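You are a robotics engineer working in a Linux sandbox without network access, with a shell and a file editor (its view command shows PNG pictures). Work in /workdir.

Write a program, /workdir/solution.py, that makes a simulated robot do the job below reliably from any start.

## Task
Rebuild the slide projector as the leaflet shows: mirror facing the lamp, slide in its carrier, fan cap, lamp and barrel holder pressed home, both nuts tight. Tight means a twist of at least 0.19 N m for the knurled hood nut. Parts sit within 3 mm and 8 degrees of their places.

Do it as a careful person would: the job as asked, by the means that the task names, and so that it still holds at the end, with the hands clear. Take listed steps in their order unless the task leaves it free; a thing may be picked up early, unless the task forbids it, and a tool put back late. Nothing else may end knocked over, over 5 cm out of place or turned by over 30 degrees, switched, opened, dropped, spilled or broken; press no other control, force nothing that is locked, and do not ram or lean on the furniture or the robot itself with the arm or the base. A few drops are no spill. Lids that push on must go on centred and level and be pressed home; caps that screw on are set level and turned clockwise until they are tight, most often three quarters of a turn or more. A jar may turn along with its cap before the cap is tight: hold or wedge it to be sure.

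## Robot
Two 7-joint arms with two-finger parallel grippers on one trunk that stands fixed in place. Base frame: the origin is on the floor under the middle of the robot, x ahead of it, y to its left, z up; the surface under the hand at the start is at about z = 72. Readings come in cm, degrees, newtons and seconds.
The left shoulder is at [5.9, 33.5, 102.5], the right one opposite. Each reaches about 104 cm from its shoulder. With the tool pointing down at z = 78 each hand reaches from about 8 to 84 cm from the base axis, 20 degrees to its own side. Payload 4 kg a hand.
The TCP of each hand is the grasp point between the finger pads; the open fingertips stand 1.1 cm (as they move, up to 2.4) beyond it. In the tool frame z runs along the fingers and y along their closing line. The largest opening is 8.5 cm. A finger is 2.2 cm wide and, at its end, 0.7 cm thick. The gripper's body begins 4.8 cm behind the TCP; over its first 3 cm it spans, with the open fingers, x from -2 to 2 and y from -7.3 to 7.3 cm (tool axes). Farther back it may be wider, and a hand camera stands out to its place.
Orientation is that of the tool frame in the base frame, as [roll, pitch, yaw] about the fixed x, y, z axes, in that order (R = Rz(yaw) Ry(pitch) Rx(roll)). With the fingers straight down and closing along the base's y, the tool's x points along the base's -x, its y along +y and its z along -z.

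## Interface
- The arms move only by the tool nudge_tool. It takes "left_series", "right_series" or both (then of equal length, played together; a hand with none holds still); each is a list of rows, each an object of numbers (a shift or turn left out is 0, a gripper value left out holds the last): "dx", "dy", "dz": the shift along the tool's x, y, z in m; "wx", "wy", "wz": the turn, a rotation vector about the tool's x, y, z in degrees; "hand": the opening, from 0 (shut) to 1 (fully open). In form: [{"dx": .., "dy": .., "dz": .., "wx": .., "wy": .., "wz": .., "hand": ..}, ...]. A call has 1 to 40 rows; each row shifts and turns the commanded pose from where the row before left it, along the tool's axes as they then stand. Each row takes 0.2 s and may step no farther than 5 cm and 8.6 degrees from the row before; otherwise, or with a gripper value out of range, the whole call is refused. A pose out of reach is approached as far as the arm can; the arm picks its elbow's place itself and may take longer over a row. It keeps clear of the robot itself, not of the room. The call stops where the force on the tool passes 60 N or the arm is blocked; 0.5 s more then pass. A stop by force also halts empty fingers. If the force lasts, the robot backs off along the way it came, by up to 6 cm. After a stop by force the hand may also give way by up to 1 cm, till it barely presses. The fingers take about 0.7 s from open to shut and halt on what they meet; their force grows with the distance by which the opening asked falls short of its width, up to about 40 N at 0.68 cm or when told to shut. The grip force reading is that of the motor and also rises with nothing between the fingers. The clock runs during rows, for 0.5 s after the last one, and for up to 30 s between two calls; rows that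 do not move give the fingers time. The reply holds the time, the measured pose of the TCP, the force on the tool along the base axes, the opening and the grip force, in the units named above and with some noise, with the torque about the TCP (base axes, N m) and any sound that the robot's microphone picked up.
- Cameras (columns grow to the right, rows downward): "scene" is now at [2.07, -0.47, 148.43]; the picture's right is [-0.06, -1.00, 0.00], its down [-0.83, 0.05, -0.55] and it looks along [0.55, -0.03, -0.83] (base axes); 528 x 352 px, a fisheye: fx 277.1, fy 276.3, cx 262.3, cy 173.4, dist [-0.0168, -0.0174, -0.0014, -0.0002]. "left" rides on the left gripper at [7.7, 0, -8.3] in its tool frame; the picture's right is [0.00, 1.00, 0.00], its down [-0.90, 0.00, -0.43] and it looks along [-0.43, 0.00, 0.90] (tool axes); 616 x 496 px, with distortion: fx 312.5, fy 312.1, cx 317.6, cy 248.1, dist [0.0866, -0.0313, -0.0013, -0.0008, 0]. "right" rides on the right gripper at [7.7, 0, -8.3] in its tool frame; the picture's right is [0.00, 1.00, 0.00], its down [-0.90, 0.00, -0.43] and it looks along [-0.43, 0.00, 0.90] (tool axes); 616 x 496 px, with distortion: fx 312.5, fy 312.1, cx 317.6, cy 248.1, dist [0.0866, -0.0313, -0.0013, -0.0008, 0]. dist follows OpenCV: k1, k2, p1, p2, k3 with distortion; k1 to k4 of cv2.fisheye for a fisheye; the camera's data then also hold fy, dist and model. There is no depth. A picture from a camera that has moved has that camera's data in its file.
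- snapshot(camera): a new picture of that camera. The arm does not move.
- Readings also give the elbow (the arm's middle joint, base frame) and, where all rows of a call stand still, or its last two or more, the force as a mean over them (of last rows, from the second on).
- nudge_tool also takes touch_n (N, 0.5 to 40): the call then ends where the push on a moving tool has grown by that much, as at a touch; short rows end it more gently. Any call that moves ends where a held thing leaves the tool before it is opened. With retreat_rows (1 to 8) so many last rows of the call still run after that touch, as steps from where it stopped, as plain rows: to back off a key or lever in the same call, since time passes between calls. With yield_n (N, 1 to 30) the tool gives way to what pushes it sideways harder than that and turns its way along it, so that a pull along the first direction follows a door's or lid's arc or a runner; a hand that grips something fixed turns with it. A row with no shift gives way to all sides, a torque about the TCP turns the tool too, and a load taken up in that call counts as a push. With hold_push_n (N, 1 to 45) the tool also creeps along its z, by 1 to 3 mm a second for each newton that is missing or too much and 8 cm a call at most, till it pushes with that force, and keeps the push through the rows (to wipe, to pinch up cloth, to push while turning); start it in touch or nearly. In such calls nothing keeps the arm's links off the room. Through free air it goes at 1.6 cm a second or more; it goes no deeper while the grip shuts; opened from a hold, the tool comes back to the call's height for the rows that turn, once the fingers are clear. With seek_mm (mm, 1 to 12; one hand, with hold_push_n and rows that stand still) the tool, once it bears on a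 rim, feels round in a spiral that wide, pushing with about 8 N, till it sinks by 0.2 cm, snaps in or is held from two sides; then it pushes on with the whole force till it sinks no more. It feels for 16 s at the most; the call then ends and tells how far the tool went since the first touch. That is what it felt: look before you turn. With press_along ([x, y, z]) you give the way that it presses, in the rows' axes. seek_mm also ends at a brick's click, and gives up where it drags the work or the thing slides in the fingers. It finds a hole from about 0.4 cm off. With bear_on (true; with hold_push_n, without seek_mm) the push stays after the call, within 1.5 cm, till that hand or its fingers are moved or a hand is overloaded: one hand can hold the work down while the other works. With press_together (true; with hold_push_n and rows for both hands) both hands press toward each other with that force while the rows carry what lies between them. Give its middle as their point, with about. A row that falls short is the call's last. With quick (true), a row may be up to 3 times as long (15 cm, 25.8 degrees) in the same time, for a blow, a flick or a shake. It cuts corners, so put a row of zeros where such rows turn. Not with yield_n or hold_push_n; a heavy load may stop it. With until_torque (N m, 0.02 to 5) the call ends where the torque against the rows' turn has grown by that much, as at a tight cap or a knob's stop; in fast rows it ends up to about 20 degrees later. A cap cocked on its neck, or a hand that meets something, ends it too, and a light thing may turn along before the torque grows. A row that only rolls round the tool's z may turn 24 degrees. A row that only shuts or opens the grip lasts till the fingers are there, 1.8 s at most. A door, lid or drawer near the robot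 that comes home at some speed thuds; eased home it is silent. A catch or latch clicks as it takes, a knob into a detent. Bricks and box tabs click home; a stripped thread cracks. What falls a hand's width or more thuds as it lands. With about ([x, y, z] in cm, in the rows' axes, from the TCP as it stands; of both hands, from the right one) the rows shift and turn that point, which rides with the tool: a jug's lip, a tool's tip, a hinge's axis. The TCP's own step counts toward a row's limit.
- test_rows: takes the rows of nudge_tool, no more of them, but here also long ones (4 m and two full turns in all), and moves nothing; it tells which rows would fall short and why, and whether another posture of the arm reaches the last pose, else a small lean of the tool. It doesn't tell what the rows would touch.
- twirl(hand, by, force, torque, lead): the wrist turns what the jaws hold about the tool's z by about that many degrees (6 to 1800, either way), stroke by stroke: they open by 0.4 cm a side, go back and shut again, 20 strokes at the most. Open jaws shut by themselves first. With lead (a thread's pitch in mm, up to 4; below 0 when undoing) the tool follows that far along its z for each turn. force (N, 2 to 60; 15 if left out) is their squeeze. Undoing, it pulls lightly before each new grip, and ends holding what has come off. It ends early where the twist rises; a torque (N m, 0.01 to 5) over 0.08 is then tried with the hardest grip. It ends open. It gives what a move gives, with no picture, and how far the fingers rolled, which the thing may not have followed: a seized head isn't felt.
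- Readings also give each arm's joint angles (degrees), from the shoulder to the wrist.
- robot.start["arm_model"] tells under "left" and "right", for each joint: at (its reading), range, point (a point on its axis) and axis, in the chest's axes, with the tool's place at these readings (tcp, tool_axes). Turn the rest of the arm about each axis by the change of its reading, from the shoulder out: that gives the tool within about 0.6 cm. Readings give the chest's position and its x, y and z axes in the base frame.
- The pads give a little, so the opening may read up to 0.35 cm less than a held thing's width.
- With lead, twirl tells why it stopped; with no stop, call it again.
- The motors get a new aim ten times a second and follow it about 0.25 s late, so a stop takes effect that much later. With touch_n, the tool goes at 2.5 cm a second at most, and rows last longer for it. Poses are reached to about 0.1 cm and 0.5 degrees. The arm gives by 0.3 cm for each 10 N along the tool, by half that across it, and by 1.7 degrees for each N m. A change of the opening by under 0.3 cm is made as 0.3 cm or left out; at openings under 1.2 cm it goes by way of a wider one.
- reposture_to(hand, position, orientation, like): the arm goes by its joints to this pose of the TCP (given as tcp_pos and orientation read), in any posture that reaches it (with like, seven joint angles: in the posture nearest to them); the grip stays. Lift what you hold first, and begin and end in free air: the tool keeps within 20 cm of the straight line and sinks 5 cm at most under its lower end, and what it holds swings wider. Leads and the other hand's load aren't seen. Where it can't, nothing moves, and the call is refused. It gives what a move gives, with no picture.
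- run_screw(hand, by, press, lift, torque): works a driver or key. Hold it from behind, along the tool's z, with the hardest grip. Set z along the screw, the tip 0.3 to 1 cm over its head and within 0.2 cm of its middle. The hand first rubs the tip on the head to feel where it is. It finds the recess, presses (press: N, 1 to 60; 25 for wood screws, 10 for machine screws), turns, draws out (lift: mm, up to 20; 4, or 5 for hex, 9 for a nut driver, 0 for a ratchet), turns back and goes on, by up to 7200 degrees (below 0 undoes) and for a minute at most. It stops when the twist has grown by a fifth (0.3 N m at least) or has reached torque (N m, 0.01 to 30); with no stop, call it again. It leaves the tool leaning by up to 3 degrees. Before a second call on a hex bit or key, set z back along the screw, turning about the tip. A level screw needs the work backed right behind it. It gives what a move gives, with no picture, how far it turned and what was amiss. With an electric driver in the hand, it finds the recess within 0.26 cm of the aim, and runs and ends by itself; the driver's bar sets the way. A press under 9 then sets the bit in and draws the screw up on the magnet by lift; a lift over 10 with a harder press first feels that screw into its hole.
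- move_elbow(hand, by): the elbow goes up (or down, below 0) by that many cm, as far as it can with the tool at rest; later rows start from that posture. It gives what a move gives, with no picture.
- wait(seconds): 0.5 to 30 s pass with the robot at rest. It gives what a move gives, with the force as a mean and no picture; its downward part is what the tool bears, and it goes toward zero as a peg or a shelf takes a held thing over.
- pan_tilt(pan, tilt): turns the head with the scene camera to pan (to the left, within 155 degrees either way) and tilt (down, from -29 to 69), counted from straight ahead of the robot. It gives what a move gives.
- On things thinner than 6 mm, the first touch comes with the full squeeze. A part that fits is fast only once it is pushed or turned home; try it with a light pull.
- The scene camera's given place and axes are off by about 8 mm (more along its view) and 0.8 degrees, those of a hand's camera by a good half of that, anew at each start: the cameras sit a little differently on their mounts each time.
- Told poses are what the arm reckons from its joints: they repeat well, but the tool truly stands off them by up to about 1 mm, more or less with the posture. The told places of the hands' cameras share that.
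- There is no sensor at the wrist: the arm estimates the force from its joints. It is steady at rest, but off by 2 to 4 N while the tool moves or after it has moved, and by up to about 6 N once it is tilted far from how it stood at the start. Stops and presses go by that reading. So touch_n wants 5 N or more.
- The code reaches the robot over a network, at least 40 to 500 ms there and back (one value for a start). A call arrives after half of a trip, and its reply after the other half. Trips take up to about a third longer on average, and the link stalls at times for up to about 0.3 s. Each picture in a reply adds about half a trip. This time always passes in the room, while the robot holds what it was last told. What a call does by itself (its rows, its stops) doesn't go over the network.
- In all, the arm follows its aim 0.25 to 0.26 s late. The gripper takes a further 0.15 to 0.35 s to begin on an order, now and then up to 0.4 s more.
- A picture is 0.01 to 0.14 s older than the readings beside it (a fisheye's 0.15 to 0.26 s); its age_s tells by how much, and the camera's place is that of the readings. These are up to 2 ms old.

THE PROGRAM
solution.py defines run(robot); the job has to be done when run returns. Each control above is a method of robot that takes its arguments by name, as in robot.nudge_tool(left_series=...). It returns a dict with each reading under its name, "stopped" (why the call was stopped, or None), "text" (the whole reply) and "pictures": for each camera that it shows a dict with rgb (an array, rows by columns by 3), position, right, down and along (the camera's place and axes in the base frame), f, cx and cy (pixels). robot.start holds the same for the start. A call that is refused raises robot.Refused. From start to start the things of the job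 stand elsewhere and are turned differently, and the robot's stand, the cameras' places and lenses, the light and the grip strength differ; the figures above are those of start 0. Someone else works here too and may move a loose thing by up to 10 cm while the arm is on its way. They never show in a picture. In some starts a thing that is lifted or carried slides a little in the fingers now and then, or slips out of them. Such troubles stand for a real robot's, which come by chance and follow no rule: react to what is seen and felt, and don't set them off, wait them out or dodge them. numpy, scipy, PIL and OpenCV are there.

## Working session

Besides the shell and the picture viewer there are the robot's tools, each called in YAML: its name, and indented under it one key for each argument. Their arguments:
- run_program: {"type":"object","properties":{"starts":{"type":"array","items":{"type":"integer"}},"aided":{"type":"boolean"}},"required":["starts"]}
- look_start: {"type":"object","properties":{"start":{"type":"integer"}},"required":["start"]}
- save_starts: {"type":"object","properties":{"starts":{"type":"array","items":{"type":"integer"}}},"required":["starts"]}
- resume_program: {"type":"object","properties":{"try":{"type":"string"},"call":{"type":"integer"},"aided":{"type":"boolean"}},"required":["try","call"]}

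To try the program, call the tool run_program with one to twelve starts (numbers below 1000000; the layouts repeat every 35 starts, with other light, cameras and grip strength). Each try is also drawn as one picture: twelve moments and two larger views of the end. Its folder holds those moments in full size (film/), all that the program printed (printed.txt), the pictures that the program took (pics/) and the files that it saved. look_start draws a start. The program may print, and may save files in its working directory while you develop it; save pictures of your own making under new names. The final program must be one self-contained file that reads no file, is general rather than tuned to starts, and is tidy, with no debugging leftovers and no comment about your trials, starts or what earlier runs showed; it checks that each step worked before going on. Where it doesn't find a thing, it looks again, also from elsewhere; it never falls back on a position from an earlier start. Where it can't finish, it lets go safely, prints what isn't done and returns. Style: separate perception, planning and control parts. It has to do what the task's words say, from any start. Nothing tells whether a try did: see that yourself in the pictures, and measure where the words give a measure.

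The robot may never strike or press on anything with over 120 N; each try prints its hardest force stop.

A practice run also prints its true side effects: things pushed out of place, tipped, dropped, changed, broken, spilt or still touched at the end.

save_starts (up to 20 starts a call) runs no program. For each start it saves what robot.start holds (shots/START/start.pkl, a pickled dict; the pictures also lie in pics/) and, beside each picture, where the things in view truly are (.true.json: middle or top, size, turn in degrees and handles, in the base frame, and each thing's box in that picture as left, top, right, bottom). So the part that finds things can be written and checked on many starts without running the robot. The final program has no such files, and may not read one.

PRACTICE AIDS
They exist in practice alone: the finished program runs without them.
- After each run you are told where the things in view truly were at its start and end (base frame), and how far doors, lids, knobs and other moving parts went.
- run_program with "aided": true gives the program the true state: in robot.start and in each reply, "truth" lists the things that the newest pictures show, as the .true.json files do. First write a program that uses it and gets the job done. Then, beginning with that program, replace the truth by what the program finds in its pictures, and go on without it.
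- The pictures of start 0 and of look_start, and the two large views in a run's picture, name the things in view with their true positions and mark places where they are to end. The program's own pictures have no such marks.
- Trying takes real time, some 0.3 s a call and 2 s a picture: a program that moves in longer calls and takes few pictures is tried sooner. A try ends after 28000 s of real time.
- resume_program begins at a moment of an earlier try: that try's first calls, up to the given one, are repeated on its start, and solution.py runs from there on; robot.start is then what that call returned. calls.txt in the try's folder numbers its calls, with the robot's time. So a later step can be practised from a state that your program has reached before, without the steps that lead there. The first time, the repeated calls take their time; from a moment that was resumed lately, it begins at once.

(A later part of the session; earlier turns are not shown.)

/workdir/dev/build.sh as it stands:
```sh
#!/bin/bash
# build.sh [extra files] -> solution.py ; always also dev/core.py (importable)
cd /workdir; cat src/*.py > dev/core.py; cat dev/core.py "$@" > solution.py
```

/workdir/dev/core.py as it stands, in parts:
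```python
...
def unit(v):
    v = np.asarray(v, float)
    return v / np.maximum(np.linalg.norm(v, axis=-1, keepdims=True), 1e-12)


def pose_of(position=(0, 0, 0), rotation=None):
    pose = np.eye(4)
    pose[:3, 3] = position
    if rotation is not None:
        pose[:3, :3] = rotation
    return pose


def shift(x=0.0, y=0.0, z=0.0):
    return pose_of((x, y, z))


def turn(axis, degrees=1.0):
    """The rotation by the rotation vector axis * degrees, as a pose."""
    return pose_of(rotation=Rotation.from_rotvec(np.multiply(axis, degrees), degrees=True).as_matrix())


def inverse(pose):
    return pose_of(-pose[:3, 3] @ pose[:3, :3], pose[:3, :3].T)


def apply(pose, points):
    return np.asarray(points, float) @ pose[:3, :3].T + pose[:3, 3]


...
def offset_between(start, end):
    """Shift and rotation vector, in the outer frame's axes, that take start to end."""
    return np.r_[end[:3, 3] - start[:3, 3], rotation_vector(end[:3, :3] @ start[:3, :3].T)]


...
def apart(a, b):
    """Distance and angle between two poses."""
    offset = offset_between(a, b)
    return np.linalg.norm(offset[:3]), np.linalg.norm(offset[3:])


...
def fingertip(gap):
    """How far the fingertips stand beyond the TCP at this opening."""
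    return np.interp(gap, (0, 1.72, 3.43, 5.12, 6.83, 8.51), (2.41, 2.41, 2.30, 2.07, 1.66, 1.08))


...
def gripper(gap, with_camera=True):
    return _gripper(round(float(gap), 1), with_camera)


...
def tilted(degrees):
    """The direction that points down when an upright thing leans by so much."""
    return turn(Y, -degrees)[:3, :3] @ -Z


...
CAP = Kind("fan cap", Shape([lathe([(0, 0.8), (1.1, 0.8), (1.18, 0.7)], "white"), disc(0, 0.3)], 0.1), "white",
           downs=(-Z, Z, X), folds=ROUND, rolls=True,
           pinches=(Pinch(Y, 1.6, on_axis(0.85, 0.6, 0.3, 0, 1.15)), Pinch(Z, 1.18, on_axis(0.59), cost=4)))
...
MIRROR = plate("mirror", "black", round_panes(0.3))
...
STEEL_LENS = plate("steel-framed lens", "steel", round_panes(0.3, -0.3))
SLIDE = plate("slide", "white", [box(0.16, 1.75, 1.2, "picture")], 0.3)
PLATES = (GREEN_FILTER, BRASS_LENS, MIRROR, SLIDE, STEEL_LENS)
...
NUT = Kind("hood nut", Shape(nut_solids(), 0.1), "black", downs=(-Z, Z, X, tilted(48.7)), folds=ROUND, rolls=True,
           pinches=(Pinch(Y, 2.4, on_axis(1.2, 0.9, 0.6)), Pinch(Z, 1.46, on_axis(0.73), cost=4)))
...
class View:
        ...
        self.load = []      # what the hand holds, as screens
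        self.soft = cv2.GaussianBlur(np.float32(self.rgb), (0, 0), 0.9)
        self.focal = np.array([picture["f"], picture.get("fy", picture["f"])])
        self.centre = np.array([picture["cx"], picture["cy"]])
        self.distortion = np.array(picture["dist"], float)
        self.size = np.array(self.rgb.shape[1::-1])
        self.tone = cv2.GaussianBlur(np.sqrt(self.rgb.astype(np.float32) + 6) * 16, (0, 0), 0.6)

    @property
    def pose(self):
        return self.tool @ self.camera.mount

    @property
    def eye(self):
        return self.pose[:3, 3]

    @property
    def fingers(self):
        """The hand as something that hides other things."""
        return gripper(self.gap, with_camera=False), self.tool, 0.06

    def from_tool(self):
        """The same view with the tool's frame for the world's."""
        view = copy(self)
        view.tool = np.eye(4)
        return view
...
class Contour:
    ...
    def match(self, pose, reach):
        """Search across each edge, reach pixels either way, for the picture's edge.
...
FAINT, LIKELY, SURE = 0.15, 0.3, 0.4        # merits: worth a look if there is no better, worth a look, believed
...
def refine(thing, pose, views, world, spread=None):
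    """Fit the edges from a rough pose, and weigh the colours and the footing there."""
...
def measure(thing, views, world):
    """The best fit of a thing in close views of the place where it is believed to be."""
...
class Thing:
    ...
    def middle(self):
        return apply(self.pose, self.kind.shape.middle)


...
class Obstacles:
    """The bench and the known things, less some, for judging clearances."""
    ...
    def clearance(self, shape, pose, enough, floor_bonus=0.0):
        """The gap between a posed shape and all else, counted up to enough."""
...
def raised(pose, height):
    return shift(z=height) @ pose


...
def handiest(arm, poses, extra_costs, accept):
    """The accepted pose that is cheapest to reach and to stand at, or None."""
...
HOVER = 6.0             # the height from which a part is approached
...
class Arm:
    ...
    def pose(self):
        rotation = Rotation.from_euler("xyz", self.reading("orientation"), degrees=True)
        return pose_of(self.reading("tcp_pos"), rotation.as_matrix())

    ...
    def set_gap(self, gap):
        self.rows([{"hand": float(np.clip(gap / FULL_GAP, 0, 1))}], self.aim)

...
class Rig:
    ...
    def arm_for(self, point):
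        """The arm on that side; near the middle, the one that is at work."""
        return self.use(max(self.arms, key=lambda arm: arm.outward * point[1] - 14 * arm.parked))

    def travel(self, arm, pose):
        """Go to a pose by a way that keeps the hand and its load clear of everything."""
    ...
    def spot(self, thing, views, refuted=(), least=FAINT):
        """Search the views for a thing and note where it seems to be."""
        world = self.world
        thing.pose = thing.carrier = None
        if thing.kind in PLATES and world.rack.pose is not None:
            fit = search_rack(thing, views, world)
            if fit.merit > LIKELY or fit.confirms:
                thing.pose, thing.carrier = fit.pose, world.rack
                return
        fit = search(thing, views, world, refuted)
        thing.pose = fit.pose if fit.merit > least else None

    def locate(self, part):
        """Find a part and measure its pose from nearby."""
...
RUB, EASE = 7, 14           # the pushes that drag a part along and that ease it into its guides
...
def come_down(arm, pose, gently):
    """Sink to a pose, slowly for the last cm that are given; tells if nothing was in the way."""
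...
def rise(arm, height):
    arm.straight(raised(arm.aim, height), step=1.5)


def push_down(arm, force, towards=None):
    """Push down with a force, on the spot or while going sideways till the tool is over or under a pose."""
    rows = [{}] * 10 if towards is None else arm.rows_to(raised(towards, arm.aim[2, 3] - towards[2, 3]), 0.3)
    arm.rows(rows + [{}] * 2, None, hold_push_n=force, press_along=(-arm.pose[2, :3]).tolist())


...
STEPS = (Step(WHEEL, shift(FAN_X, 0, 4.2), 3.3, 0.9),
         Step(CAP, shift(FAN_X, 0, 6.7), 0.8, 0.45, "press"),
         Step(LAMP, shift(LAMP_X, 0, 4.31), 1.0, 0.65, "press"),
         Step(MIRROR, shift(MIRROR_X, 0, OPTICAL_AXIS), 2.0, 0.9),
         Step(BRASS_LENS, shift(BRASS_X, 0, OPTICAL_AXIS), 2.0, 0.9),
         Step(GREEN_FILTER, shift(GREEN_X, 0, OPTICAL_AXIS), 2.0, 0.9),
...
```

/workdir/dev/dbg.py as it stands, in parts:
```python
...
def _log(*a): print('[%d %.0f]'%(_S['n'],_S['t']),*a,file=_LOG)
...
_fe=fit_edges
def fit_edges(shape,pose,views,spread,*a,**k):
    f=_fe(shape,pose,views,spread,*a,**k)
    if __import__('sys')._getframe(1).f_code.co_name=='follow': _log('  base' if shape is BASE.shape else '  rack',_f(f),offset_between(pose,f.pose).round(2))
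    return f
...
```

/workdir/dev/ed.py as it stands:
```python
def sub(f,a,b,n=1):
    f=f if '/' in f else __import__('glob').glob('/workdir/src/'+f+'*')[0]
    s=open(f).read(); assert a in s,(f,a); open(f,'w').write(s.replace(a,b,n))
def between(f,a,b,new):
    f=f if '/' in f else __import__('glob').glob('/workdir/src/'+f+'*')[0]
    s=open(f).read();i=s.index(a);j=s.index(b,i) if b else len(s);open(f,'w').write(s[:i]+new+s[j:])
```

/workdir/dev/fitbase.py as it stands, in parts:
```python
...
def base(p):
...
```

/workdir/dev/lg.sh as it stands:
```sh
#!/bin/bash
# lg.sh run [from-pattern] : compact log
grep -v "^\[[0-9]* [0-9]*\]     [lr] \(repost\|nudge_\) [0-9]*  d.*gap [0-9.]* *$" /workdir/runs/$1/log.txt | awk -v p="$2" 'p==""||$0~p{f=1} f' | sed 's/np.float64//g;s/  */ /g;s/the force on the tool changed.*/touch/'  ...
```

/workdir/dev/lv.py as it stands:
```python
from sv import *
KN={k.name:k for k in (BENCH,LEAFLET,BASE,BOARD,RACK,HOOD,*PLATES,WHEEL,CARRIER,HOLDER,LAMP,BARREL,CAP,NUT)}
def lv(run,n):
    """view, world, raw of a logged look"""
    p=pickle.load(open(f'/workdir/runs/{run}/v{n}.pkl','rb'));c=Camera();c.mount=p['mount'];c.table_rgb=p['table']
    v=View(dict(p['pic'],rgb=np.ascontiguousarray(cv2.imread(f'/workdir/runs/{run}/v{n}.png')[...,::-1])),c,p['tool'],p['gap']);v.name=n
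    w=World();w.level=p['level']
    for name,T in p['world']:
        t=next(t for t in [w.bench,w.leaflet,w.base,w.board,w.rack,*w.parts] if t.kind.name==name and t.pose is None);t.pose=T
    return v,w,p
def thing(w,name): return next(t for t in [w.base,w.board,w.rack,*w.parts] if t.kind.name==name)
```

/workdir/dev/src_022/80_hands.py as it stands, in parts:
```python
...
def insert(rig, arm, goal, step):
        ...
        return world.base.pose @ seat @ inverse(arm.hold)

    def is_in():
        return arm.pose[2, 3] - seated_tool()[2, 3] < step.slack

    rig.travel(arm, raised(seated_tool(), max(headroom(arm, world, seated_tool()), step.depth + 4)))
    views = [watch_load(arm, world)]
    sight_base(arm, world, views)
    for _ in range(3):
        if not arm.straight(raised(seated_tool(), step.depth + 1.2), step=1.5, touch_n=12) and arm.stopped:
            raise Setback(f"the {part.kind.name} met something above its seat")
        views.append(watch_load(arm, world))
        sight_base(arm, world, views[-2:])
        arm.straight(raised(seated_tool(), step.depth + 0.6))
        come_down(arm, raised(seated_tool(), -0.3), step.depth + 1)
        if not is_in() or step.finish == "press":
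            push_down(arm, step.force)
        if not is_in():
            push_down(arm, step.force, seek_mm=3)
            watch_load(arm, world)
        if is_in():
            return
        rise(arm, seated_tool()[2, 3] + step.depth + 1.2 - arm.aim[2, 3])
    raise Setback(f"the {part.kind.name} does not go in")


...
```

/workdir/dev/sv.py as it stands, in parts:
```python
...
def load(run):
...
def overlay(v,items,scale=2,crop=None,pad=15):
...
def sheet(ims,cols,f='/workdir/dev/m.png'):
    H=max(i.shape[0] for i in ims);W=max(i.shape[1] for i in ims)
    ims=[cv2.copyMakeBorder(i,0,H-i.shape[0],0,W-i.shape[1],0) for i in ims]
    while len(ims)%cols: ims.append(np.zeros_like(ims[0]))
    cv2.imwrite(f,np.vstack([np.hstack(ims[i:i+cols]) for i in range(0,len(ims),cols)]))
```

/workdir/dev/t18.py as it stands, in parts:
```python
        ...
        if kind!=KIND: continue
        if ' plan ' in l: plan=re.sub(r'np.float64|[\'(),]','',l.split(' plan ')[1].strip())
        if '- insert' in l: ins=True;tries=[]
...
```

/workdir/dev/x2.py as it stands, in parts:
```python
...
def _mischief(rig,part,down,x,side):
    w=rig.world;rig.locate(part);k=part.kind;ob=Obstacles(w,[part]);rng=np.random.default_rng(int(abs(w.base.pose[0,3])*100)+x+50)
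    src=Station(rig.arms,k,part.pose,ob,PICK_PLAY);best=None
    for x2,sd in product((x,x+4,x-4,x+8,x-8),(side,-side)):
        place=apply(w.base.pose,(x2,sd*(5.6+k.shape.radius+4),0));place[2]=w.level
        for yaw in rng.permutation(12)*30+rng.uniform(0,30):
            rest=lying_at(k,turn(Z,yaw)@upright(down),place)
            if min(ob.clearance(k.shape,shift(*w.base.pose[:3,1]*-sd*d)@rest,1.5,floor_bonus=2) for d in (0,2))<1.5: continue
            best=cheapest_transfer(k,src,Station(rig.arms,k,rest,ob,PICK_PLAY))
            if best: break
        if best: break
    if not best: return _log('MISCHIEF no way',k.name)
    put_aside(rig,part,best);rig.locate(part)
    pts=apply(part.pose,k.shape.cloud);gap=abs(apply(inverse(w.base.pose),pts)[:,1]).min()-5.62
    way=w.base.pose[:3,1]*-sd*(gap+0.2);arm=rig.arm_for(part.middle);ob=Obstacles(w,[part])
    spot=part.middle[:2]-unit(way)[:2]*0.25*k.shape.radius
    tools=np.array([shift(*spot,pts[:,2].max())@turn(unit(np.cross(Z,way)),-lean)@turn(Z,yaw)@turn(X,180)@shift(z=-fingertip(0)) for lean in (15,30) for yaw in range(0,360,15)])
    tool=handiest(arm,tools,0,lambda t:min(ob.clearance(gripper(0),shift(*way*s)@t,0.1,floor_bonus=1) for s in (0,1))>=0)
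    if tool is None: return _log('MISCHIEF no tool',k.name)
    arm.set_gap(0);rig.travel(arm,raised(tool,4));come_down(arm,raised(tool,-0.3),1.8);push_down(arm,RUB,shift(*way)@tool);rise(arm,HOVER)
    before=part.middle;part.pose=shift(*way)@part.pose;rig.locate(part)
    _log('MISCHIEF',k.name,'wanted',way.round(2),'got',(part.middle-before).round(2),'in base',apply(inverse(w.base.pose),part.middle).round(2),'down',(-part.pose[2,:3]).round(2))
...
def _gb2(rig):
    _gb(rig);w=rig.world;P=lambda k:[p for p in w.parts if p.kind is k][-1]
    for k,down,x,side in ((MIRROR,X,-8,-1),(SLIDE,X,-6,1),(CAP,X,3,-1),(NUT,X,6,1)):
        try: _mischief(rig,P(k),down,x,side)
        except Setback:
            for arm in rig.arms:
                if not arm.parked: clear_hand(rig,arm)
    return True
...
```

run_program:
  starts: [3,10,17,22]

```text
start 3: the program ran to its end; ended at 1936 s after 828 calls; force stops 0; side effects: none; picture: runs/033_start3/film.png
truly, at the start (base frame, cm): lamp mirror middle [53.1, 40.3, 75.7], turned -106.0 degrees; brass-framed lens middle [50.5, 31.4, 75.7], turned -106.0 degrees; green heat filter middle [54.0, 43.3, 75.7], turned -106.0 degrees; steel-framed lens middle [51.4, 34.4, 75.7], turned -106.0 degrees; fan wheel middle [41.3, -16.9, 73.2], turned 102.0 degrees; slide carrier middle [41.4, 4.3, 74.3], turned 158.0 degrees; colour slide middle [52.2, 37.3, 75.7], turned -106.0 degrees; lens barrel middle [57.0, -20.9, 75.2], turned -152.0 degrees; lamp hood middle [73.3, 17.7, 76.9], turned 98.0 degrees; fan cap middle [69.0, 3.3, 72.6], turned -88.0 degrees; projector lamp middle [66.1, -21.9, 74.2], turned -108.0 degrees; barrel holder middle [75.7, 2.2, 72.7], turned 97.0 degrees; knurled hood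 nut middle [82.2, -28.0, 72.7], turned -95.0 degrees; knurled hood nut middle [76.1, -6.4, 72.7], turned 164.0 degrees; lens rack middle [52.2, 37.3, 73.3], turned -106.0 degrees; projector base middle [59.3, 6.8, 77.9], turned -90.0 degrees
truly, at the end (base frame, cm): slide carrier middle [59.5, 0.0, 77.3], turned 90.0 degrees; lens barrel middle [59.5, -4.8, 78.5], turned -90.0 degrees; lamp hood middle [59.5, 11.0, 79.9], turned -90.0 degrees; barrel holder middle [59.5, -4.4, 78.6], turned -90.0 degrees; knurled hood nut middle [62.9, 17.8, 83.6], turned 77.0 degrees; knurled hood nut middle [56.1, 17.8, 83.6], turned -116.0 degrees; glass globe middle [56.2, -51.0, 78.8], turned -90.0 degrees; lock lever middle [54.0, 52.4, 74.1], turned -90.0 degrees; lock bolt middle [54.0, 62.4, 74.8], turned -90.0 degrees; globe gasket middle [56.2, -41.2, 74.2], turned -90.0 degrees; lens rack middle [52.2, 37.4, 73.3], turned -106.0 degrees; lock parts board middle [59.5, 57.5, 72.9], turned -90.0 degrees; wire guard middle [66.0, -46.0, 79.7], turned -90.0 degrees; light base middle [61.8, -66.0, 75.9], turned -90.0 degrees; light parts board middle [61.2, -66.0, 73.6], turned -90.0 degrees
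The projector is rebuilt.

start 10: the program ran to its end; ended at 2050 s after 768 calls; force stops 0; side effects: none; picture: runs/033_start10/film.png
truly, at the start (base frame, cm): lamp mirror middle [53.3, 35.9, 75.7], turned -82.0 degrees; brass-framed lens middle [54.6, 26.7, 75.7], turned -82.0 degrees; green heat filter middle [52.8, 38.9, 75.7], turned -82.0 degrees; steel-framed lens middle [54.2, 29.7, 75.7], turned -82.0 degrees; fan wheel middle [86.9, -28.6, 73.2], turned -68.0 degrees; slide carrier middle [47.0, 10.1, 74.3], turned -77.0 degrees; colour slide middle [53.7, 32.8, 75.7], turned -82.0 degrees; lens barrel middle [71.2, 1.0, 74.2], turned -36.0 degrees; lamp hood middle [71.5, 30.5, 76.9], turned -81.0 degrees; fan cap middle [69.0, 15.3, 72.6], turned 180.0 degrees; projector lamp middle [76.3, -10.1, 73.2], turned -93.0 degrees; barrel holder middle [70.4, -34.3, 73.5], turned -44.0 degrees; knurled hood nut middle [42.1, 0.4, 72.7], turned -118.0 degrees; knurled hood nut middle [56.2, -23.7, 73.7], turned -15.0 degrees; projector base middle [59.3, 1.7, 77.9], turned -90.0 degrees; lock lever middle [54.0, 47.3, 74.1], turned -90.0 degrees
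truly, at the end (base frame, cm): green heat filter middle [59.6, 0.1, 78.5], turned -90.0 degrees; steel-framed lens middle [59.5, -2.1, 78.5], turned -90.0 degrees; slide carrier middle [59.6, -5.0, 77.3], turned 90.0 degrees; colour slide middle [59.5, -5.1, 78.5], turned -90.0 degrees; lens barrel middle [59.6, -10.0, 78.5], turned -90.0 degrees; lamp hood middle [59.5, 5.9, 79.9], turned -90.0 degrees; barrel holder middle [59.5, -9.4, 78.6], turned -90.0 degrees; glass globe middle [56.2, -56.0, 78.8], turned -90.0 degrees; lock lever middle [54.0, 47.3, 74.1], turned -90.0 degrees; lock bolt middle [54.0, 57.4, 74.8], turned -90.0 degrees; globe gasket middle [56.2, -46.2, 74.2], turned -90.0 degrees; lock parts board middle [59.5, 52.5, 72.9], turned -90.0 degrees; lens rack middle [53.7, 32.8, 73.3], turned -82.0 degrees; wire guard middle [66.0, -51.0, 79.7], turned -90.0 degrees; light base middle [61.8, -71.0, 75.9], turned -90.0 degrees; lock plate middle [57.8, 75.0, 76.1], turned -90.0 degrees
The projector is rebuilt.

start 17: the program ran to its end; ended at 2201 s after 891 calls; force stops 0; side effects: none; picture: runs/033_start17/film.png
truly, at the start (base frame, cm): lamp mirror middle [51.8, 27.0, 75.7], turned -95.0 degrees; brass-framed lens middle [50.9, 17.7, 75.7], turned -95.0 degrees; green heat filter middle [52.1, 30.1, 75.7], turned -95.0 degrees; steel-framed lens middle [51.2, 20.8, 75.7], turned -95.0 degrees; fan wheel middle [38.1, 5.0, 73.2], turned 175.0 degrees; slide carrier middle [80.4, -40.5, 74.3], turned 142.0 degrees; colour slide middle [51.5, 23.9, 75.7], turned -95.0 degrees; lens barrel middle [67.3, -14.1, 74.2], turned 102.0 degrees; lamp hood middle [71.4, 25.4, 76.9], turned -175.0 degrees; fan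 cap middle [72.2, -12.5, 72.6], turned 168.0 degrees; projector lamp middle [65.5, -39.8, 73.2], turned 9.0 degrees; barrel holder middle [43.9, -24.8, 72.7], turned -170.0 degrees; knurled hood nut middle [72.5, -18.6, 72.7], turned -166.0 degrees; knurled hood nut middle [64.3, -25.7, 73.7], turned -165.0 degrees; projector base middle [54.3, -3.2, 77.9], turned -90.0 degrees; lock lever middle [49.0, 42.4, 74.1], turned -90.0 degrees
truly, at the end (base frame, cm): slide carrier middle [54.6, -10.0, 77.3], turned -90.0 degrees; colour slide middle [54.6, -10.0, 78.5], turned -90.0 degrees; lens barrel middle [54.6, -14.9, 78.5], turned -90.0 degrees; lamp hood middle [54.5, 1.0, 79.9], turned -90.0 degrees; barrel holder middle [54.6, -14.4, 78.6], turned -90.0 degrees; knurled hood nut middle [58.0, 7.8, 83.6], turned 122.0 degrees; knurled hood nut middle [51.2, 7.8, 83.6], turned -128.0 degrees; glass globe middle [51.2, -61.0, 78.8], turned -90.0 degrees; lock bolt middle [49.0, 52.4, 74.8], turned -90.0 degrees; globe gasket middle [51.2, -51.2, 74.2], turned -90.0 degrees; lock lever middle [49.0, 42.4, 74.1], turned -90.0 degrees; lock parts board middle [54.5, 47.5, 72.9], turned -90.0 degrees; wire guard middle [61.0, -56.0, 79.7], turned -90.0 degrees; lock plate middle [52.8, 70.0, 76.1], turned -90.0 degrees; lens rack middle [51.5, 23.9, 73.3], turned -95.0 degrees; light base middle [56.8, -76.0, 75.9], turned -90.0 degrees
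Setback: the barrel holder slipped from the fingers.
The projector is rebuilt.

start 22: the program ran to its end; ended at 1852 s after 748 calls; force stops 0; side effects: none; picture: runs/033_start22/film.png
truly, at the start (base frame, cm): lamp mirror middle [56.1, 22.2, 75.7], turned -66.0 degrees; brass-framed lens middle [59.8, 13.7, 75.7], turned -66.0 degrees; green heat filter middle [54.8, 25.0, 75.7], turned -66.0 degrees; steel-framed lens middle [58.6, 16.5, 75.7], turned -66.0 degrees; fan wheel middle [79.1, -16.9, 73.2], turned -71.0 degrees; slide carrier middle [63.0, -35.8, 75.3], turned 133.0 degrees; colour slide middle [57.3, 19.4, 75.7], turned -66.0 degrees; lens barrel middle [49.5, -27.6, 74.2], turned 159.0 degrees; lamp hood middle [73.9, 13.1, 76.9], turned -94.0 degrees; fan cap middle [45.2, -18.9, 72.6], turned 143.0 degrees; projector lamp middle [77.8, -22.4, 73.2], turned 107.0 degrees; barrel holder middle [72.8, -47.9, 72.7], turned 129.0 degrees; knurled hood nut middle [48.3, -14.5, 72.7], turned -143.0 degrees; knurled hood nut middle [41.6, -34.6, 72.7], turned -108.0 degrees; lens rack middle [57.3, 19.4, 73.3], turned -66.0 degrees; projector base middle [59.3, -8.2, 77.9], turned -90.0 degrees
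truly, at the end (base frame, cm): slide carrier middle [59.6, -15.0, 77.3], turned -90.0 degrees; colour slide middle [59.7, -15.0, 78.5], turned -90.0 degrees; lens barrel middle [59.5, -19.8, 78.5], turned -90.0 degrees; lamp hood middle [59.6, -4.0, 79.9], turned -90.0 degrees; barrel holder middle [59.6, -19.4, 78.6], turned -90.0 degrees; knurled hood nut middle [62.9, 2.8, 83.6], turned 161.0 degrees; knurled hood nut middle [56.1, 2.8, 83.6], turned -177.0 degrees; lock bolt middle [54.0, 47.4, 74.8], turned -90.0 degrees; lock lever middle [54.0, 37.4, 74.1], turned -90.0 degrees; globe gasket middle [59.0, -57.8, 74.2], turned -87.0 degrees; glass globe middle [59.5, -67.6, 78.8], turned -87.0 degrees; lock parts board middle [59.5, 42.5, 72.9], turned -90.0 degrees; lock plate middle [57.8, 65.0, 76.1], turned -90.0 degrees; post cap middle [59.5, 36.5, 73.6], turned -90.0 degrees; wire guard middle [69.0, -62.1, 79.7], turned -87.0 degrees
The projector is rebuilt.
```

```bash
cd /workdir && for r in 3 10 17 22; do echo "## $r"; grep -h "MISCHIEF\|drag\|SETBACK\|twist_in\|aside\|Error" runs/033_start$r/log.txt | sed 's/np.float64//g;s/  */ /g' | cut -c1-170; done
```

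```text
## 3
[51 129] MISCHIEF no way mirror
[57 140] MISCHIEF no way slide
[76 182] !! SETBACK the robot refused a move (it found no way there; nothing moved)
[115 264] MISCHIEF fan cap wanted [ 4.26 0.01 -0. ] got [ 2.16 -0.57 -0.02] in base [ 3.51 -8.46 0.81] down [ 1. 0.01 -0. ]
[132 298] !! SETBACK the robot refused a move (it found no way there; nothing moved)
[151 332] MISCHIEF no tool hood nut
[290 601] - twist_in
## 10
[51 145] MISCHIEF no way mirror
[57 157] MISCHIEF no way slide
[63 168] MISCHIEF no way fan cap
[112 287] MISCHIEF hood nut wanted [ 4.19 0.01 -0. ] got [ 2.44 0.18 -0.01] in base [ 5.83 -8.35 1.17] down [-0.75 -0.66 0. ]
[129 327] !! SETBACK the robot refused a move (it found no way there; nothing moved)
[129 327] !! SETBACK the robot refused a move (it found no way there; nothing moved)
[131 337] !! SETBACK the robot refused a move (it found no way there; nothing moved)
[220 528] !! SETBACK the robot refused a move (it found no way there; nothing moved)
[230 551] - twist_in
## 17
[51 133] MISCHIEF no way mirror
[57 145] MISCHIEF no way slide
[66 167] MISCHIEF no way fan cap
[189 424] !! SETBACK the hood nut is not to be found
[332 722] - twist_in
[723 1857] !! SETBACK the robot refused a move (it found no way there; nothing moved)
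[840 2101] !! SETBACK the barrel holder slipped from the fingers
## 22
[51 131] MISCHIEF no way mirror
[57 142] MISCHIEF no way slide
[113 256] MISCHIEF fan cap wanted [4.27 0.01 0. ] got [-4.36 -0.68 -0. ] in base [ 3.74 -14.89 0.81] down [1. 0.01 0. ]
[147 316] MISCHIEF no tool hood nut
[261 528] - twist_in
[653 1665] !! SETBACK the robot refused a move (it found no way there; nothing moved)
```

```bash
cd /workdir/dev && cat > t21.py <<'E'
"""Scores of filled (own check views) and empty (check views of the step before) seats -> seats.pkl"""
from lv import *
import re,collections
def case(run,ns,n,s):
    L=[lv(run,m) for m in [m for m in ns if m<=n][-2:]];w=L[-1][1];k=STEPS[s].kind
    goal=w.base.pose@STEPS[s].seat
    for p in w.parts:
        if p.pose is not None and (abs(apply(inverse(w.base.pose),p.middle)[:2])<(15,5)).all(): p.carrier=w.base
    same=[p for p in w.parts if p.kind is k]
    part=next((p for p in same if p.pose is not None and apart(p.pose,goal)[0]<1),None) or next(p for p in same if p.carrier is None)
    part.pose,part.carrier=goal,w.base
    return part,[l[0] for l in L],w,goal
def cases(prefixes):
    for d in sorted(sum([glob.glob('/workdir/runs/%s_*'%p) for p in prefixes],[])):
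        run=d.split('/')[-1];ns=sorted(int(f.split('/v')[-1][:-4]) for f in glob.glob(d+'/v*.pkl'));first={}
        for f in glob.glob(d+'/state*.pkl'):
            n=int(f.split('state')[1][:-4]);s=pickle.load(open(f,'rb'))['step'];first[s]=min(first.get(s,9999),n)
        if 'rebuilt' in open(d+'/printed.txt').read(): first[14]=99999
        for s,n in first.items():
            if s>0:
                yield run,ns,n,s-1,True
                if s<14: yield run,ns,n,s,False
if __name__=='__main__':
    res=collections.defaultdict(list)
    for run,ns,n,s,filled in cases(['027','029','030','033']):
        part,V,w,goal=case(run,ns,n,s);f=measure(part,V,w)
        res[part.kind.name,filled].append((f.support,f.seen,f.colours))
    pickle.dump(dict(res),open('seats.pkl','wb'))
    for k in sorted(res):
        a=np.array(res[k]);a=a[a[:,1]>60];print(k,len(a),'sup',np.percentile(a[:,0],(0,10,50,90,100)).round(2) if len(a) else '','col',np.percentile(a[:,2],(0,10,50,90,100)).round(2) if len(a) else '')
E
python3 t21.py
```

```text
('barrel holder', False) 39 sup [0.14 0.15 0.18 0.21 0.23] col [-0.94 -0.93 -0.91 -0.88 -0.8 ]
('barrel holder', True) 39 sup [0.64 0.71 0.79 0.84 0.87] col [0.37 0.39 0.52 0.54 0.55]
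('brass-framed lens', False) 40 sup [0.24 0.32 0.38 0.45 0.56] col [-0.88 -0.86 -0.81 -0.75 -0.67]
('brass-framed lens', True) 40 sup [0.77 0.79 0.85 0.88 0.89] col [0.29 0.3  0.34 0.37 0.39]
('fan cap', False) 40 sup [0.36 0.4  0.46 0.52 0.65] col [-0.49 -0.47 -0.4  -0.37 -0.36]
('fan cap', True) 40 sup [0.46 0.54 0.65 0.72 0.75] col [0.36 0.4  0.52 0.59 0.64]
('fan wheel', True) 40 sup [0.63 0.66 0.78 0.82 0.84] col [0.24 0.32 0.37 0.45 0.46]
('green heat filter', False) 40 sup [0.31 0.32 0.36 0.4  0.41] col [-0.74 -0.72 -0.69 -0.64 -0.63]
('green heat filter', True) 40 sup [0.76 0.8  0.85 0.88 0.89] col [0.24 0.27 0.28 0.31 0.32]
('hood', False) 40 sup [0.13 0.14 0.17 0.2  0.22] col [-0.79 -0.77 -0.74 -0.72 -0.7 ]
('hood', True) 40 sup [0.65 0.68 0.72 0.77 0.78] col [0.67 0.68 0.71 0.73 0.73]
('hood nut', False) 80 sup [0.09 0.14 0.18 0.25 0.28] col [-0.94 -0.93 -0.92 -0.91 -0.88]
('hood nut', True) 79 sup [0.7  0.75 0.81 0.85 0.87] col [0.21 0.29 0.37 0.42 0.45]
('lamp', False) 40 sup [0.2  0.23 0.27 0.37 0.44] col [-0.75 -0.71 -0.61 -0.52 -0.42]
('lamp', True) 40 sup [0.59 0.64 0.72 0.77 0.78] col [0.36 0.46 0.51 0.56 0.59]
('lens barrel', False) 39 sup [0.21 0.22 0.3  0.38 0.43] col [-0.81 -0.8  -0.78 -0.75 -0.74]
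('lens barrel', True) 39 sup [0.6  0.63 0.7  0.74 0.79] col [0.09 0.15 0.34 0.47 0.59]
('mirror', False) 40 sup [0.2  0.23 0.28 0.33 0.44] col [-0.53 -0.49 -0.45 -0.36 -0.33]
('mirror', True) 40 sup [0.63 0.66 0.74 0.8  0.82] col [-0.05 -0.03  0.01  0.06  0.14]
('slide', False) 39 sup [0.33 0.43 0.48 0.52 0.55] col [-0.41 -0.37 -0.31 -0.27 -0.24]
('slide', True) 39 sup [0.67 0.72 0.81 0.85 0.87] col [0.09 0.2  0.24 0.29 0.32]
('slide carrier', False) 0 sup  col 
('slide carrier', True) 39 sup [0.67 0.71 0.79 0.84 0.87] col [0.19 0.2  0.24 0.3  0.34]
('steel-framed lens', False) 40 sup [0.27 0.3  0.36 0.4  0.42] col [-0.68 -0.67 -0.62 -0.58 -0.54]
('steel-framed lens', True) 40 sup [0.66 0.71 0.78 0.83 0.86] col [0.02 0.06 0.09 0.14 0.17]
```

```bash
cd /workdir && dev/lg.sh 033_start17 "MISCHIEF no way fan cap" 190 | awk '/== fan wheel/{exit} {print}' | head -70;  dev/lg.sh 033_start17 "== hood nut" 190 | grep -A14 "== hood nut" | grep "==\|locat\|search\|plan"
```

```text
[66 167] MISCHIEF no way fan cap
[72 181] refine [69, 72] sup 0.77 seen 495 col 0.43 ft 1.0 m 0.64 [ 0.04 0.02 -0.04 -1.31 -2.89 -0.05]
[72 181] near sup 0.77 seen 493 col 0.43 ft 1.0 m 0.64 [ 64.29 -25.66 72.96 2.39 -1.62 1.18]
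[72 181] - grasp
[75 192] refine [75] sup 0.86 seen 295 col 0.44 ft 1.0 m 0.67 [-0.01 -0.02 0.01 0.68 -0.12 -0.07]
[77 198] r nudge_ 4 {'touch_n': 12} d [ 0.01 0. -4.76] miss [ 0.01 0.04 0.02 0.08 -0.09 0.21] F [ 3.4 -1.1 -2.5] gap 3.6 
[78 200] r nudge_ 5 {'touch_n': 7} d [ 0.01 -0.05 -1.22] miss [ 0.02 -0.01 0. 0.06 -0.16 0.14] F [ 3.9 -1.7 -2.5] gap 3.6 
[80 203] r nudge_ 3 {'touch_n': 14} d [-0.04 0.03 4. ] miss [-0.03 0.02 0. 0.08 -0.09 0.21] F [ 3.3 -2.4 -3.5] gap 2.4 
[82 204] hand v82 sup 0.66 seen 273 col 0.00 ft 1.0 m 0.27 [-0.02 0.02 -0.02 0. 0.05 -0. ] 
[82 204] - set_down
[87 221] hand v87 sup 0.69 seen 270 col 0.00 ft 1.0 m 0.28 [ 0. -0.01 0. 0. 0.05 -0. ] 
[88 223] r nudge_ 3 {'touch_n': 12} d [ 0.08 0.06 -3.22] miss [-0.01 0.03 0. 0.01 -0.21 0.07] F [ 4.5 -2.4 -1.9] gap 2.4 
[89 225] r nudge_ 5 {'touch_n': 7} d [-0.02 -0.02 -0.81] miss [-0.03 0.01 0.29 0.31 -0.19 0.17] F [ 3.1 -3.3 3.5] gap 2.4 
[89 225] part in base frame [ 5.25 -11.08 1.21 -2.32 90.28 2.64]
[89 225] - let_go
[100 246] refine [95, 100] sup 0.74 seen 533 col 0.34 ft 1.0 m 0.56 [-0.22 0.02 -0.06 0.17 0.77 -0.47]
[100 246] near sup 0.74 seen 529 col 0.35 ft 1.0 m 0.56 [ 43.25 -8.47 73.15 67.15 71.5 -67.78]
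[103 254] r nudge_ 2 {'touch_n': 12} d [-0.05 -0.07 -2.5 ] miss [-0.03 -0.02 -0.02 0. 0.02 -0.22] F [ 1.4 0.5 -0.5] gap 0.0 
[104 256] r nudge_ 8 {'touch_n': 7} d [ 0.09 -0.06 -1.56] miss [ 0.06 -0.08 0.22 -0.05 -0.2 -0.2 ] F [-0.3 -0.6 3.4] gap 0.0 
[105 261] r nudge_ 18 {'hold_push_n': 7} d [ 4.73 0.14 -0.73] miss None F [3.3 1.4 4.3] gap 0.0 right_mean force=[2.63, 1.37, 3.17]
[113 277] refine [110, 113] sup 0.45 seen 384 col 0.23 ft 1.0 m 0.28 [-0.15 -0.02 0.26 -0.11 -0.26 -1.31]
[113 277] near sup 0.41 seen 435 col 0.25 ft 1.0 m 0.27 [46.88 -9.13 72.25 7.35 0.3 0.26]
[113 277] leaning hood nut sup 0.45 seen 426 col 0.34 ft 1.0 m 0.33
[113 277] near sup 0.42 seen 433 col 0.23 ft 1.0 m 0.27 [ 47.19 -10.34 72.64 -52.81 39.28 106.17]
[113 277] near sup 0.36 seen 121 col 0.16 ft 1.0 m 0.16 [ 44.07 -25.03 72.55 61.51 24.71 -136.19]
[113 277] near sup 0.00 seen 0 col 0.00 ft 1.0 m 0.00 None
[113 277] near sup 0.00 seen 0 col 0.00 ft 1.0 m 0.00 None
[113 277] search hood nut sup 0.42 seen 433 col 0.23 ft 1.0 m 0.27 [ 47.19 -10.34 72.64 -52.81 39.28 106.17]
[138 321] search hood nut sup 0.41 seen 193 col 0.30 ft 0.9 m 0.22 [ 78.02 -39.5 72.02 15.76 50.56 -40.65]
[145 340] refine [142, 145] sup 0.32 seen 441 col 0.03 ft 0.7 m 0.10 [ 0.18 0.06 -0.15 1.59 2.62 0.94]
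[145 340] near sup 0.31 seen 448 col 0.04 ft 0.6 m 0.10 [ 78.38 -39.26 71.84 25.04 49.01 -19.12]
[145 340] leaning hood nut sup 0.32 seen 508 col -0.08 ft 0.9 m 0.10
[145 340] near sup 0.12 seen 166 col 0.64 ft 1.0 m 0.10 [ 93.09 -52.37 73.69 174.98 -0. 0.1 ]
[145 340] near sup 0.12 seen 354 col 0.39 ft 1.0 m 0.09 [ 83.46 -45.89 72.15 -36.66 36.13 71.49]
[145 340] near sup 0.05 seen 129 col 0.72 ft 1.0 m 0.04 [ 91.85 -32.18 73.25 -118.66 14.16 121.1 ]
[145 340] near sup 0.28 seen 407 col 0.39 ft 1.0 m 0.22 [ 83.99 -44.22 73.56 -131.05 23.08 99.23]
[145 340] search hood nut sup 0.28 seen 407 col 0.39 ft 1.0 m 0.22 [ 83.99 -44.22 73.56 -131.05 23.08 99.23]
[182 408] search hood nut sup 0.29 seen 327 col 0.25 ft 1.0 m 0.18 [ 49.27 14.33 72.4 -42.06 49.43 79.9 ]
[189 424] refine [185, 189] sup 0.31 seen 325 col 0.22 ft 1.0 m 0.18 [ 0.04 0.25 0.14 -11.91 0.07 1.17]
[189 424] near sup 0.22 seen 370 col 0.20 ft 0.8 m 0.11 [ 49.8 15.34 71.92 65.66 8.17 -150.85]
[189 424] leaning hood nut sup 0.36 seen 374 col 0.25 ft 1.0 m 0.23
[189 424] near sup 0.21 seen 411 col 0.25 ft 1.0 m 0.13 [54.42 16.02 73.87 3.96 89.04 -4.31]
[189 424] near sup 0.69 seen 24 col 0.30 ft 1.0 m 0.16 [ 52.72 29.33 75.23 95.09 48.22 -94.87]
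[189 424] near sup 0.49 seen 134 col 0.17 ft 1.0 m 0.22 [ 60.71 31.09 73.54 17.81 89.02 -17.64]
[189 424] near sup 0.30 seen 365 col 0.16 ft 1.0 m 0.17 [ 54.27 9.01 76.25 -117.49 12.92 123.32]
[189 424] search hood nut sup 0.49 seen 134 col 0.17 ft 1.0 m 0.22 [ 60.71 31.09 73.54 17.81 89.02 -17.64]
[189 424] !! SETBACK the hood nut is not to be found
[189 424] - clear_hand
[540 1118] == hood nut real 489
[547 1134] located hood nut [ 72.45 -18.61 72.02 0. 0. -1.05] off goal [ 14.54 -26.43 -10.82] 0.1 
[547 1134] plan True ('right', (0.9), (2.4), 'lean 0 cam +0.0 hd 104', 'lean 0 cam -0.0 hd 45')
[573 1368] == hood nut real 610
[580 1384] located hood nut [ 58.02 7.8 82.87 0. -0. -136.26] off goal [-0. 0.02 0.09] 0.1 
[580 1384] == hood nut real 616
[605 1425] search hood nut sup 0.73 seen 340 col 0.25 ft 1.0 m 0.46 [ 46.96 -8.52 73.2 71.31 67.04 -73.07]
[613 1445] located hood nut [ 46.93 -8.5 73.16 71.38 68.18 -72.07] off goal [ -4.33 -17.01 -10.35] 90.1 
[613 1445] plan False ('right', (5.6), (1.46), 'lean 14 cam +0.2 hd -3', 'lean 0 cam -0.0 hd 90')
[632 1498] == hood nut real 671
[639 1508] located hood nut [37.88 -0.15 73.16 -0.38 90. -1.43] off goal [-12.61 -7.94 -10.35] 89.9 
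[639 1508] plan False ('left', (3.2), (2.4), 'lean 15 cam +0.3 hd 179', 'lean 26 cam -0.4 hd -90')
[659 1557] == hood nut real 694
[668 1570] located hood nut [ 38.54 -0.6 72.55 -38.47 37.42 83.07] off goal [-12.68 -7.84 -10.49] 48.6 
[668 1570] plan True ('left', (4.3), (2.4), 'lean 49 cam -0.8 hd 88', 'lean 0 cam -0.0 hd -45')
[697 1807] == hood nut real 823
[704 1818] located hood nut [ 51.22 7.82 82.91 -0. -0. 134.3 ] off goal [-0.1 0.03 0.13] 0.1 
[704 1818] == slide carrier real 827
[712 1838] located slide carrier [ 80.33 -40.51 72.03 0. -0. 142.36] off goal [ 25.65 -30.48 -2.94] 52.4 
[712 1838] plan True ('right', (2.6), (6.36), 'lean 15 cam -0.3 hd 142', 'lean 15 cam -0.3 hd -90')
```

```bash
cd /workdir/dev && cat > t22.py <<'E'
"""Scores of plates in the rack in close views; and of the slot just emptied"""
from lv import *
import re,collections
res=collections.defaultdict(list)
for d in sorted(glob.glob('/workdir/runs/029_*')+glob.glob('/workdir/runs/030_*')):
    run=d.split('/')[-1];ns=sorted(int(f.split('/v')[-1][:-4]) for f in glob.glob(d+'/v*.pkl'));prev='';gone=[]
    for l in open(d+'/log.txt'):
        m=re.match(r'\[(\d+) \d+\]  located (.*?) \[',l)
        if m and KN[m[2]] in PLATES and (' rack sup' in prev):
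            L=[lv(run,n) for n in [n for n in ns if n<=int(m[1])][-2:]];w=L[-1][1];p=thing(w,m[2]);p.carrier=w.rack;V=[l[0] for l in L]
            f=measure(p,V,w);res[m[2],True].append((f.support,f.seen,f.colours))
            for name,pose in gone:
                q=thing(w,name);keep=q.pose;q.pose,q.carrier=pose,w.rack;f=measure(q,V,w);res[name,False].append((f.support,f.seen,f.colours));q.pose=keep
            gone=[(m[2],p.pose)]
        if 'contrast' not in l and 'REVERSED' not in l: prev=l
for k in sorted(res):
    a=np.array(res[k]);a=a[a[:,1]>60];print(k,len(a),'sup',np.percentile(a[:,0],(0,10,50,90,100)).round(2) if len(a) else '','col',np.percentile(a[:,2],(0,10,50,90,100)).round(2) if len(a) else '')
E
python3 t22.py
```

```text
('brass-framed lens', False) 24 sup [0.07 0.08 0.18 0.26 0.3 ] col [-0.88 -0.86 -0.77 -0.7  -0.65]
('brass-framed lens', True) 24 sup [0.73 0.79 0.85 0.87 0.88] col [0.26 0.3  0.4  0.45 0.46]
('green heat filter', False) 24 sup [0.11 0.13 0.19 0.22 0.25] col [-0.87 -0.86 -0.8  -0.73 -0.72]
('green heat filter', True) 24 sup [0.69 0.71 0.8  0.83 0.85] col [0.32 0.36 0.4  0.42 0.45]
('mirror', False) 24 sup [0.14 0.15 0.19 0.24 0.26] col [-0.64 -0.61 -0.57 -0.52 -0.49]
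('mirror', True) 24 sup [0.55 0.56 0.63 0.68 0.7 ] col [0.01 0.06 0.13 0.19 0.24]
('slide', True) 23 sup [0.73 0.79 0.86 0.9  0.91] col [-0.2  -0.09 -0.02  0.14  0.27]
('steel-framed lens', False) 23 sup [0.18 0.2  0.24 0.3  0.32] col [-0.64 -0.62 -0.54 -0.45 -0.39]
('steel-framed lens', True) 24 sup [0.62 0.68 0.76 0.81 0.82] col [0.2  0.23 0.32 0.39 0.47]
```

```bash
cd /workdir && grep -h "\] *rack [a-z]" runs/029*/log.txt runs/030*/log.txt runs/027*/log.txt| grep -v "rack sup" | sed 's/.*\] *rack //' | awk '{n=NF; print $(n-8)+$(n-4), $0}' | sort -n | head -12 | cut -c1-120; cd dev; cat > t23.py <<'E'
from lv import *
run='033_start17';L=[lv(run,n) for n in (110,113)];w=L[1][1];V=[l[0] for l in L]
T=pose_of((46.93,-8.5,73.16),turn(np.array([71.38,68.18,-72.07]))[:3,:3])
nut=min((p for p in w.parts if p.kind is NUT),key=lambda p:apart(p.pose,T)[0]);print(nut.pose.round(2))
f=refine(nut,T,V,w);print(f.support,f.seen,f.colours,f.footing,offset_between(T,f.pose))
L2=[lv(run,n) for n in (610,613) if os.path.exists(f'/workdir/runs/{run}/v{n}.png')]
sheet([overlay(v,[(NUT.shape,T)],crop=380,pad=40) for v in V+[l[0] for l in L2]],4)
E
python3 t23.py
```

```text
0.37 mirror sup 0.47 seen 592 col -0.10 ft 1.0 m 0.17
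0.4 mirror sup 0.48 seen 547 col -0.08 ft 1.0 m 0.18
0.45 mirror sup 0.54 seen 620 col -0.09 ft 1.0 m 0.20
0.47 mirror sup 0.51 seen 554 col -0.04 ft 1.0 m 0.21
0.47 mirror sup 0.54 seen 635 col -0.07 ft 1.0 m 0.21
0.48 mirror sup 0.49 seen 548 col -0.01 ft 1.0 m 0.22
0.48 mirror sup 0.50 seen 660 col -0.02 ft 1.0 m 0.22
0.48 mirror sup 0.57 seen 613 col -0.09 ft 1.0 m 0.21
0.49 mirror sup 0.47 seen 746 col 0.02 ft 1.0 m 0.23
0.49 mirror sup 0.58 seen 636 col -0.09 ft 1.0 m 0.22
0.5 mirror sup 0.57 seen 557 col -0.07 ft 1.0 m 0.22
0.51 mirror sup 0.61 seen 620 col -0.10 ft 1.0 m 0.22
[[-0.02  1.    0.05 47.88]
 [-0.    0.05 -1.   -8.46]
 [-1.   -0.02 -0.   73.15]
 [ 0.    0.    0.    1.  ]]
0.7540003053282979 385.18651879881077 0.41117328 0.9999999996558842 [-0.03882486 -0.01858973  0.03854224 -1.09401745 -1.29349325  2.01392863]
```

View /workdir/dev/m.png

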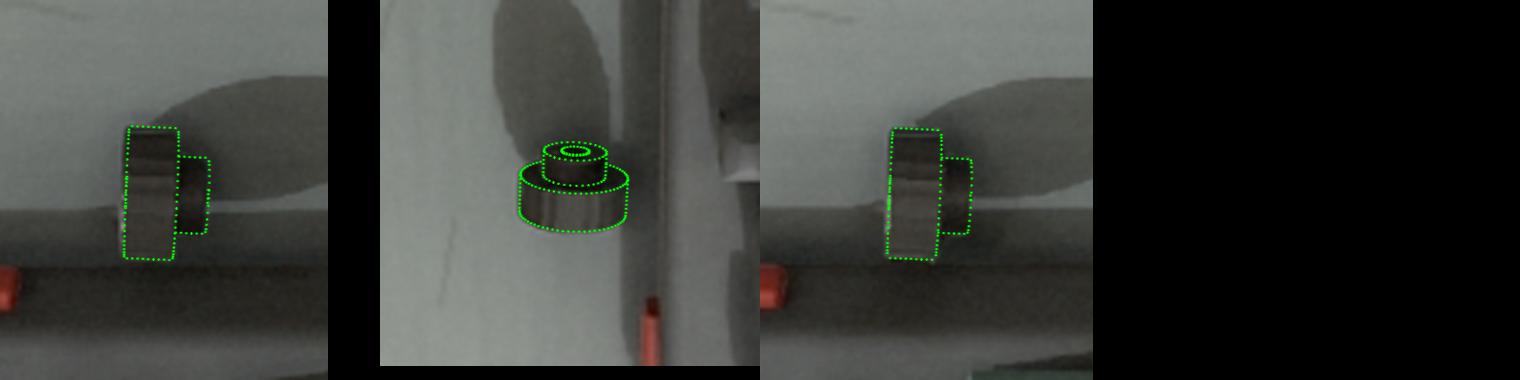

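```bash
cd /workdir/dev && python3 - <<'E'
from ed import *
between('30','''    @property
    def confirms''','''

def fit_edges''','''    @property
    def suggests(self):
        """Whether it is worth a closer look, for a thing that may well be just there."""
        return self.support > 0.43 and self.seen > 60 and self.colours > -0.35

    @property
    def confirms(self):
        """Whether close views show the thing that was expected just there, and not its empty seat."""
        return self.suggests and self.support + self.colours > 0.42
''')
sub('75','if fit.merit > LIKELY or fit.confirms:','if fit.merit > LIKELY or fit.suggests:')
f='/workdir/dev/x2.py'
between(f,"    pts=apply(part.pose,k.shape.cloud);gap","_gb=Rig",'''    for _ in range(3):
        pts=apply(part.pose,k.shape.cloud);gap=abs(apply(inverse(w.base.pose),pts)[:,1]).min()-5.62
        if gap<0.25 or gap>9: break
        way=w.base.pose[:3,1]*-sd*((gap+0.2) if k in PLATES else min(2*gap,gap+0.6));arm=rig.arm_for(part.middle);ob=Obstacles(w,[part])
        spot=part.middle[:2]-unit(way)[:2]*0.25*k.shape.radius*(k in PLATES)
        tools=np.array([shift(*spot,pts[:,2].max())@turn(unit(np.cross(Z,way)),-lean)@turn(Z,yaw)@turn(X,180)@shift(z=-fingertip(0)) for lean in (0,15,30) for yaw in range(0,360,15)])
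        tool=handiest(arm,tools,np.repeat([0,1,2],24),lambda t:min(ob.clearance(gripper(0),shift(*way*s)@t,0.1,floor_bonus=1) for s in (0,0.9))>=-0.1)
        if tool is None: return _log('MISCHIEF no tool',k.name)
        arm.set_gap(0);rig.travel(arm,raised(tool,4));come_down(arm,raised(tool,-0.3),1.8);push_down(arm,RUB,shift(*way)@tool);rise(arm,HOVER)
        before=part.middle;part.pose=shift(*way*(1 if k in PLATES else .5))@part.pose;rig.locate(part)
        _log('MISCHIEF',k.name,'wanted',way.round(2),'got',(part.middle-before).round(2),'in base',apply(inverse(w.base.pose),part.middle).round(2),'down',(-part.pose[2,:3]).round(2))
''')
sub(f,"((MIRROR,X,-8,-1),(SLIDE,X,-6,1),(CAP,X,3,-1),(NUT,X,6,1))","((MIRROR,tilted(55),-8,-1),(SLIDE,tilted(55),-6,1),(STEEL_LENS,tilted(55),8,-1),(CAP,X,3,1),(NUT,tilted(48.7),0,-1))")
sub(f,"5.6+k.shape.radius+4","5.6+k.shape.radius+3")
E
./build.sh dev/dbg.py dev/x2.py
```

```text
(no output)
```

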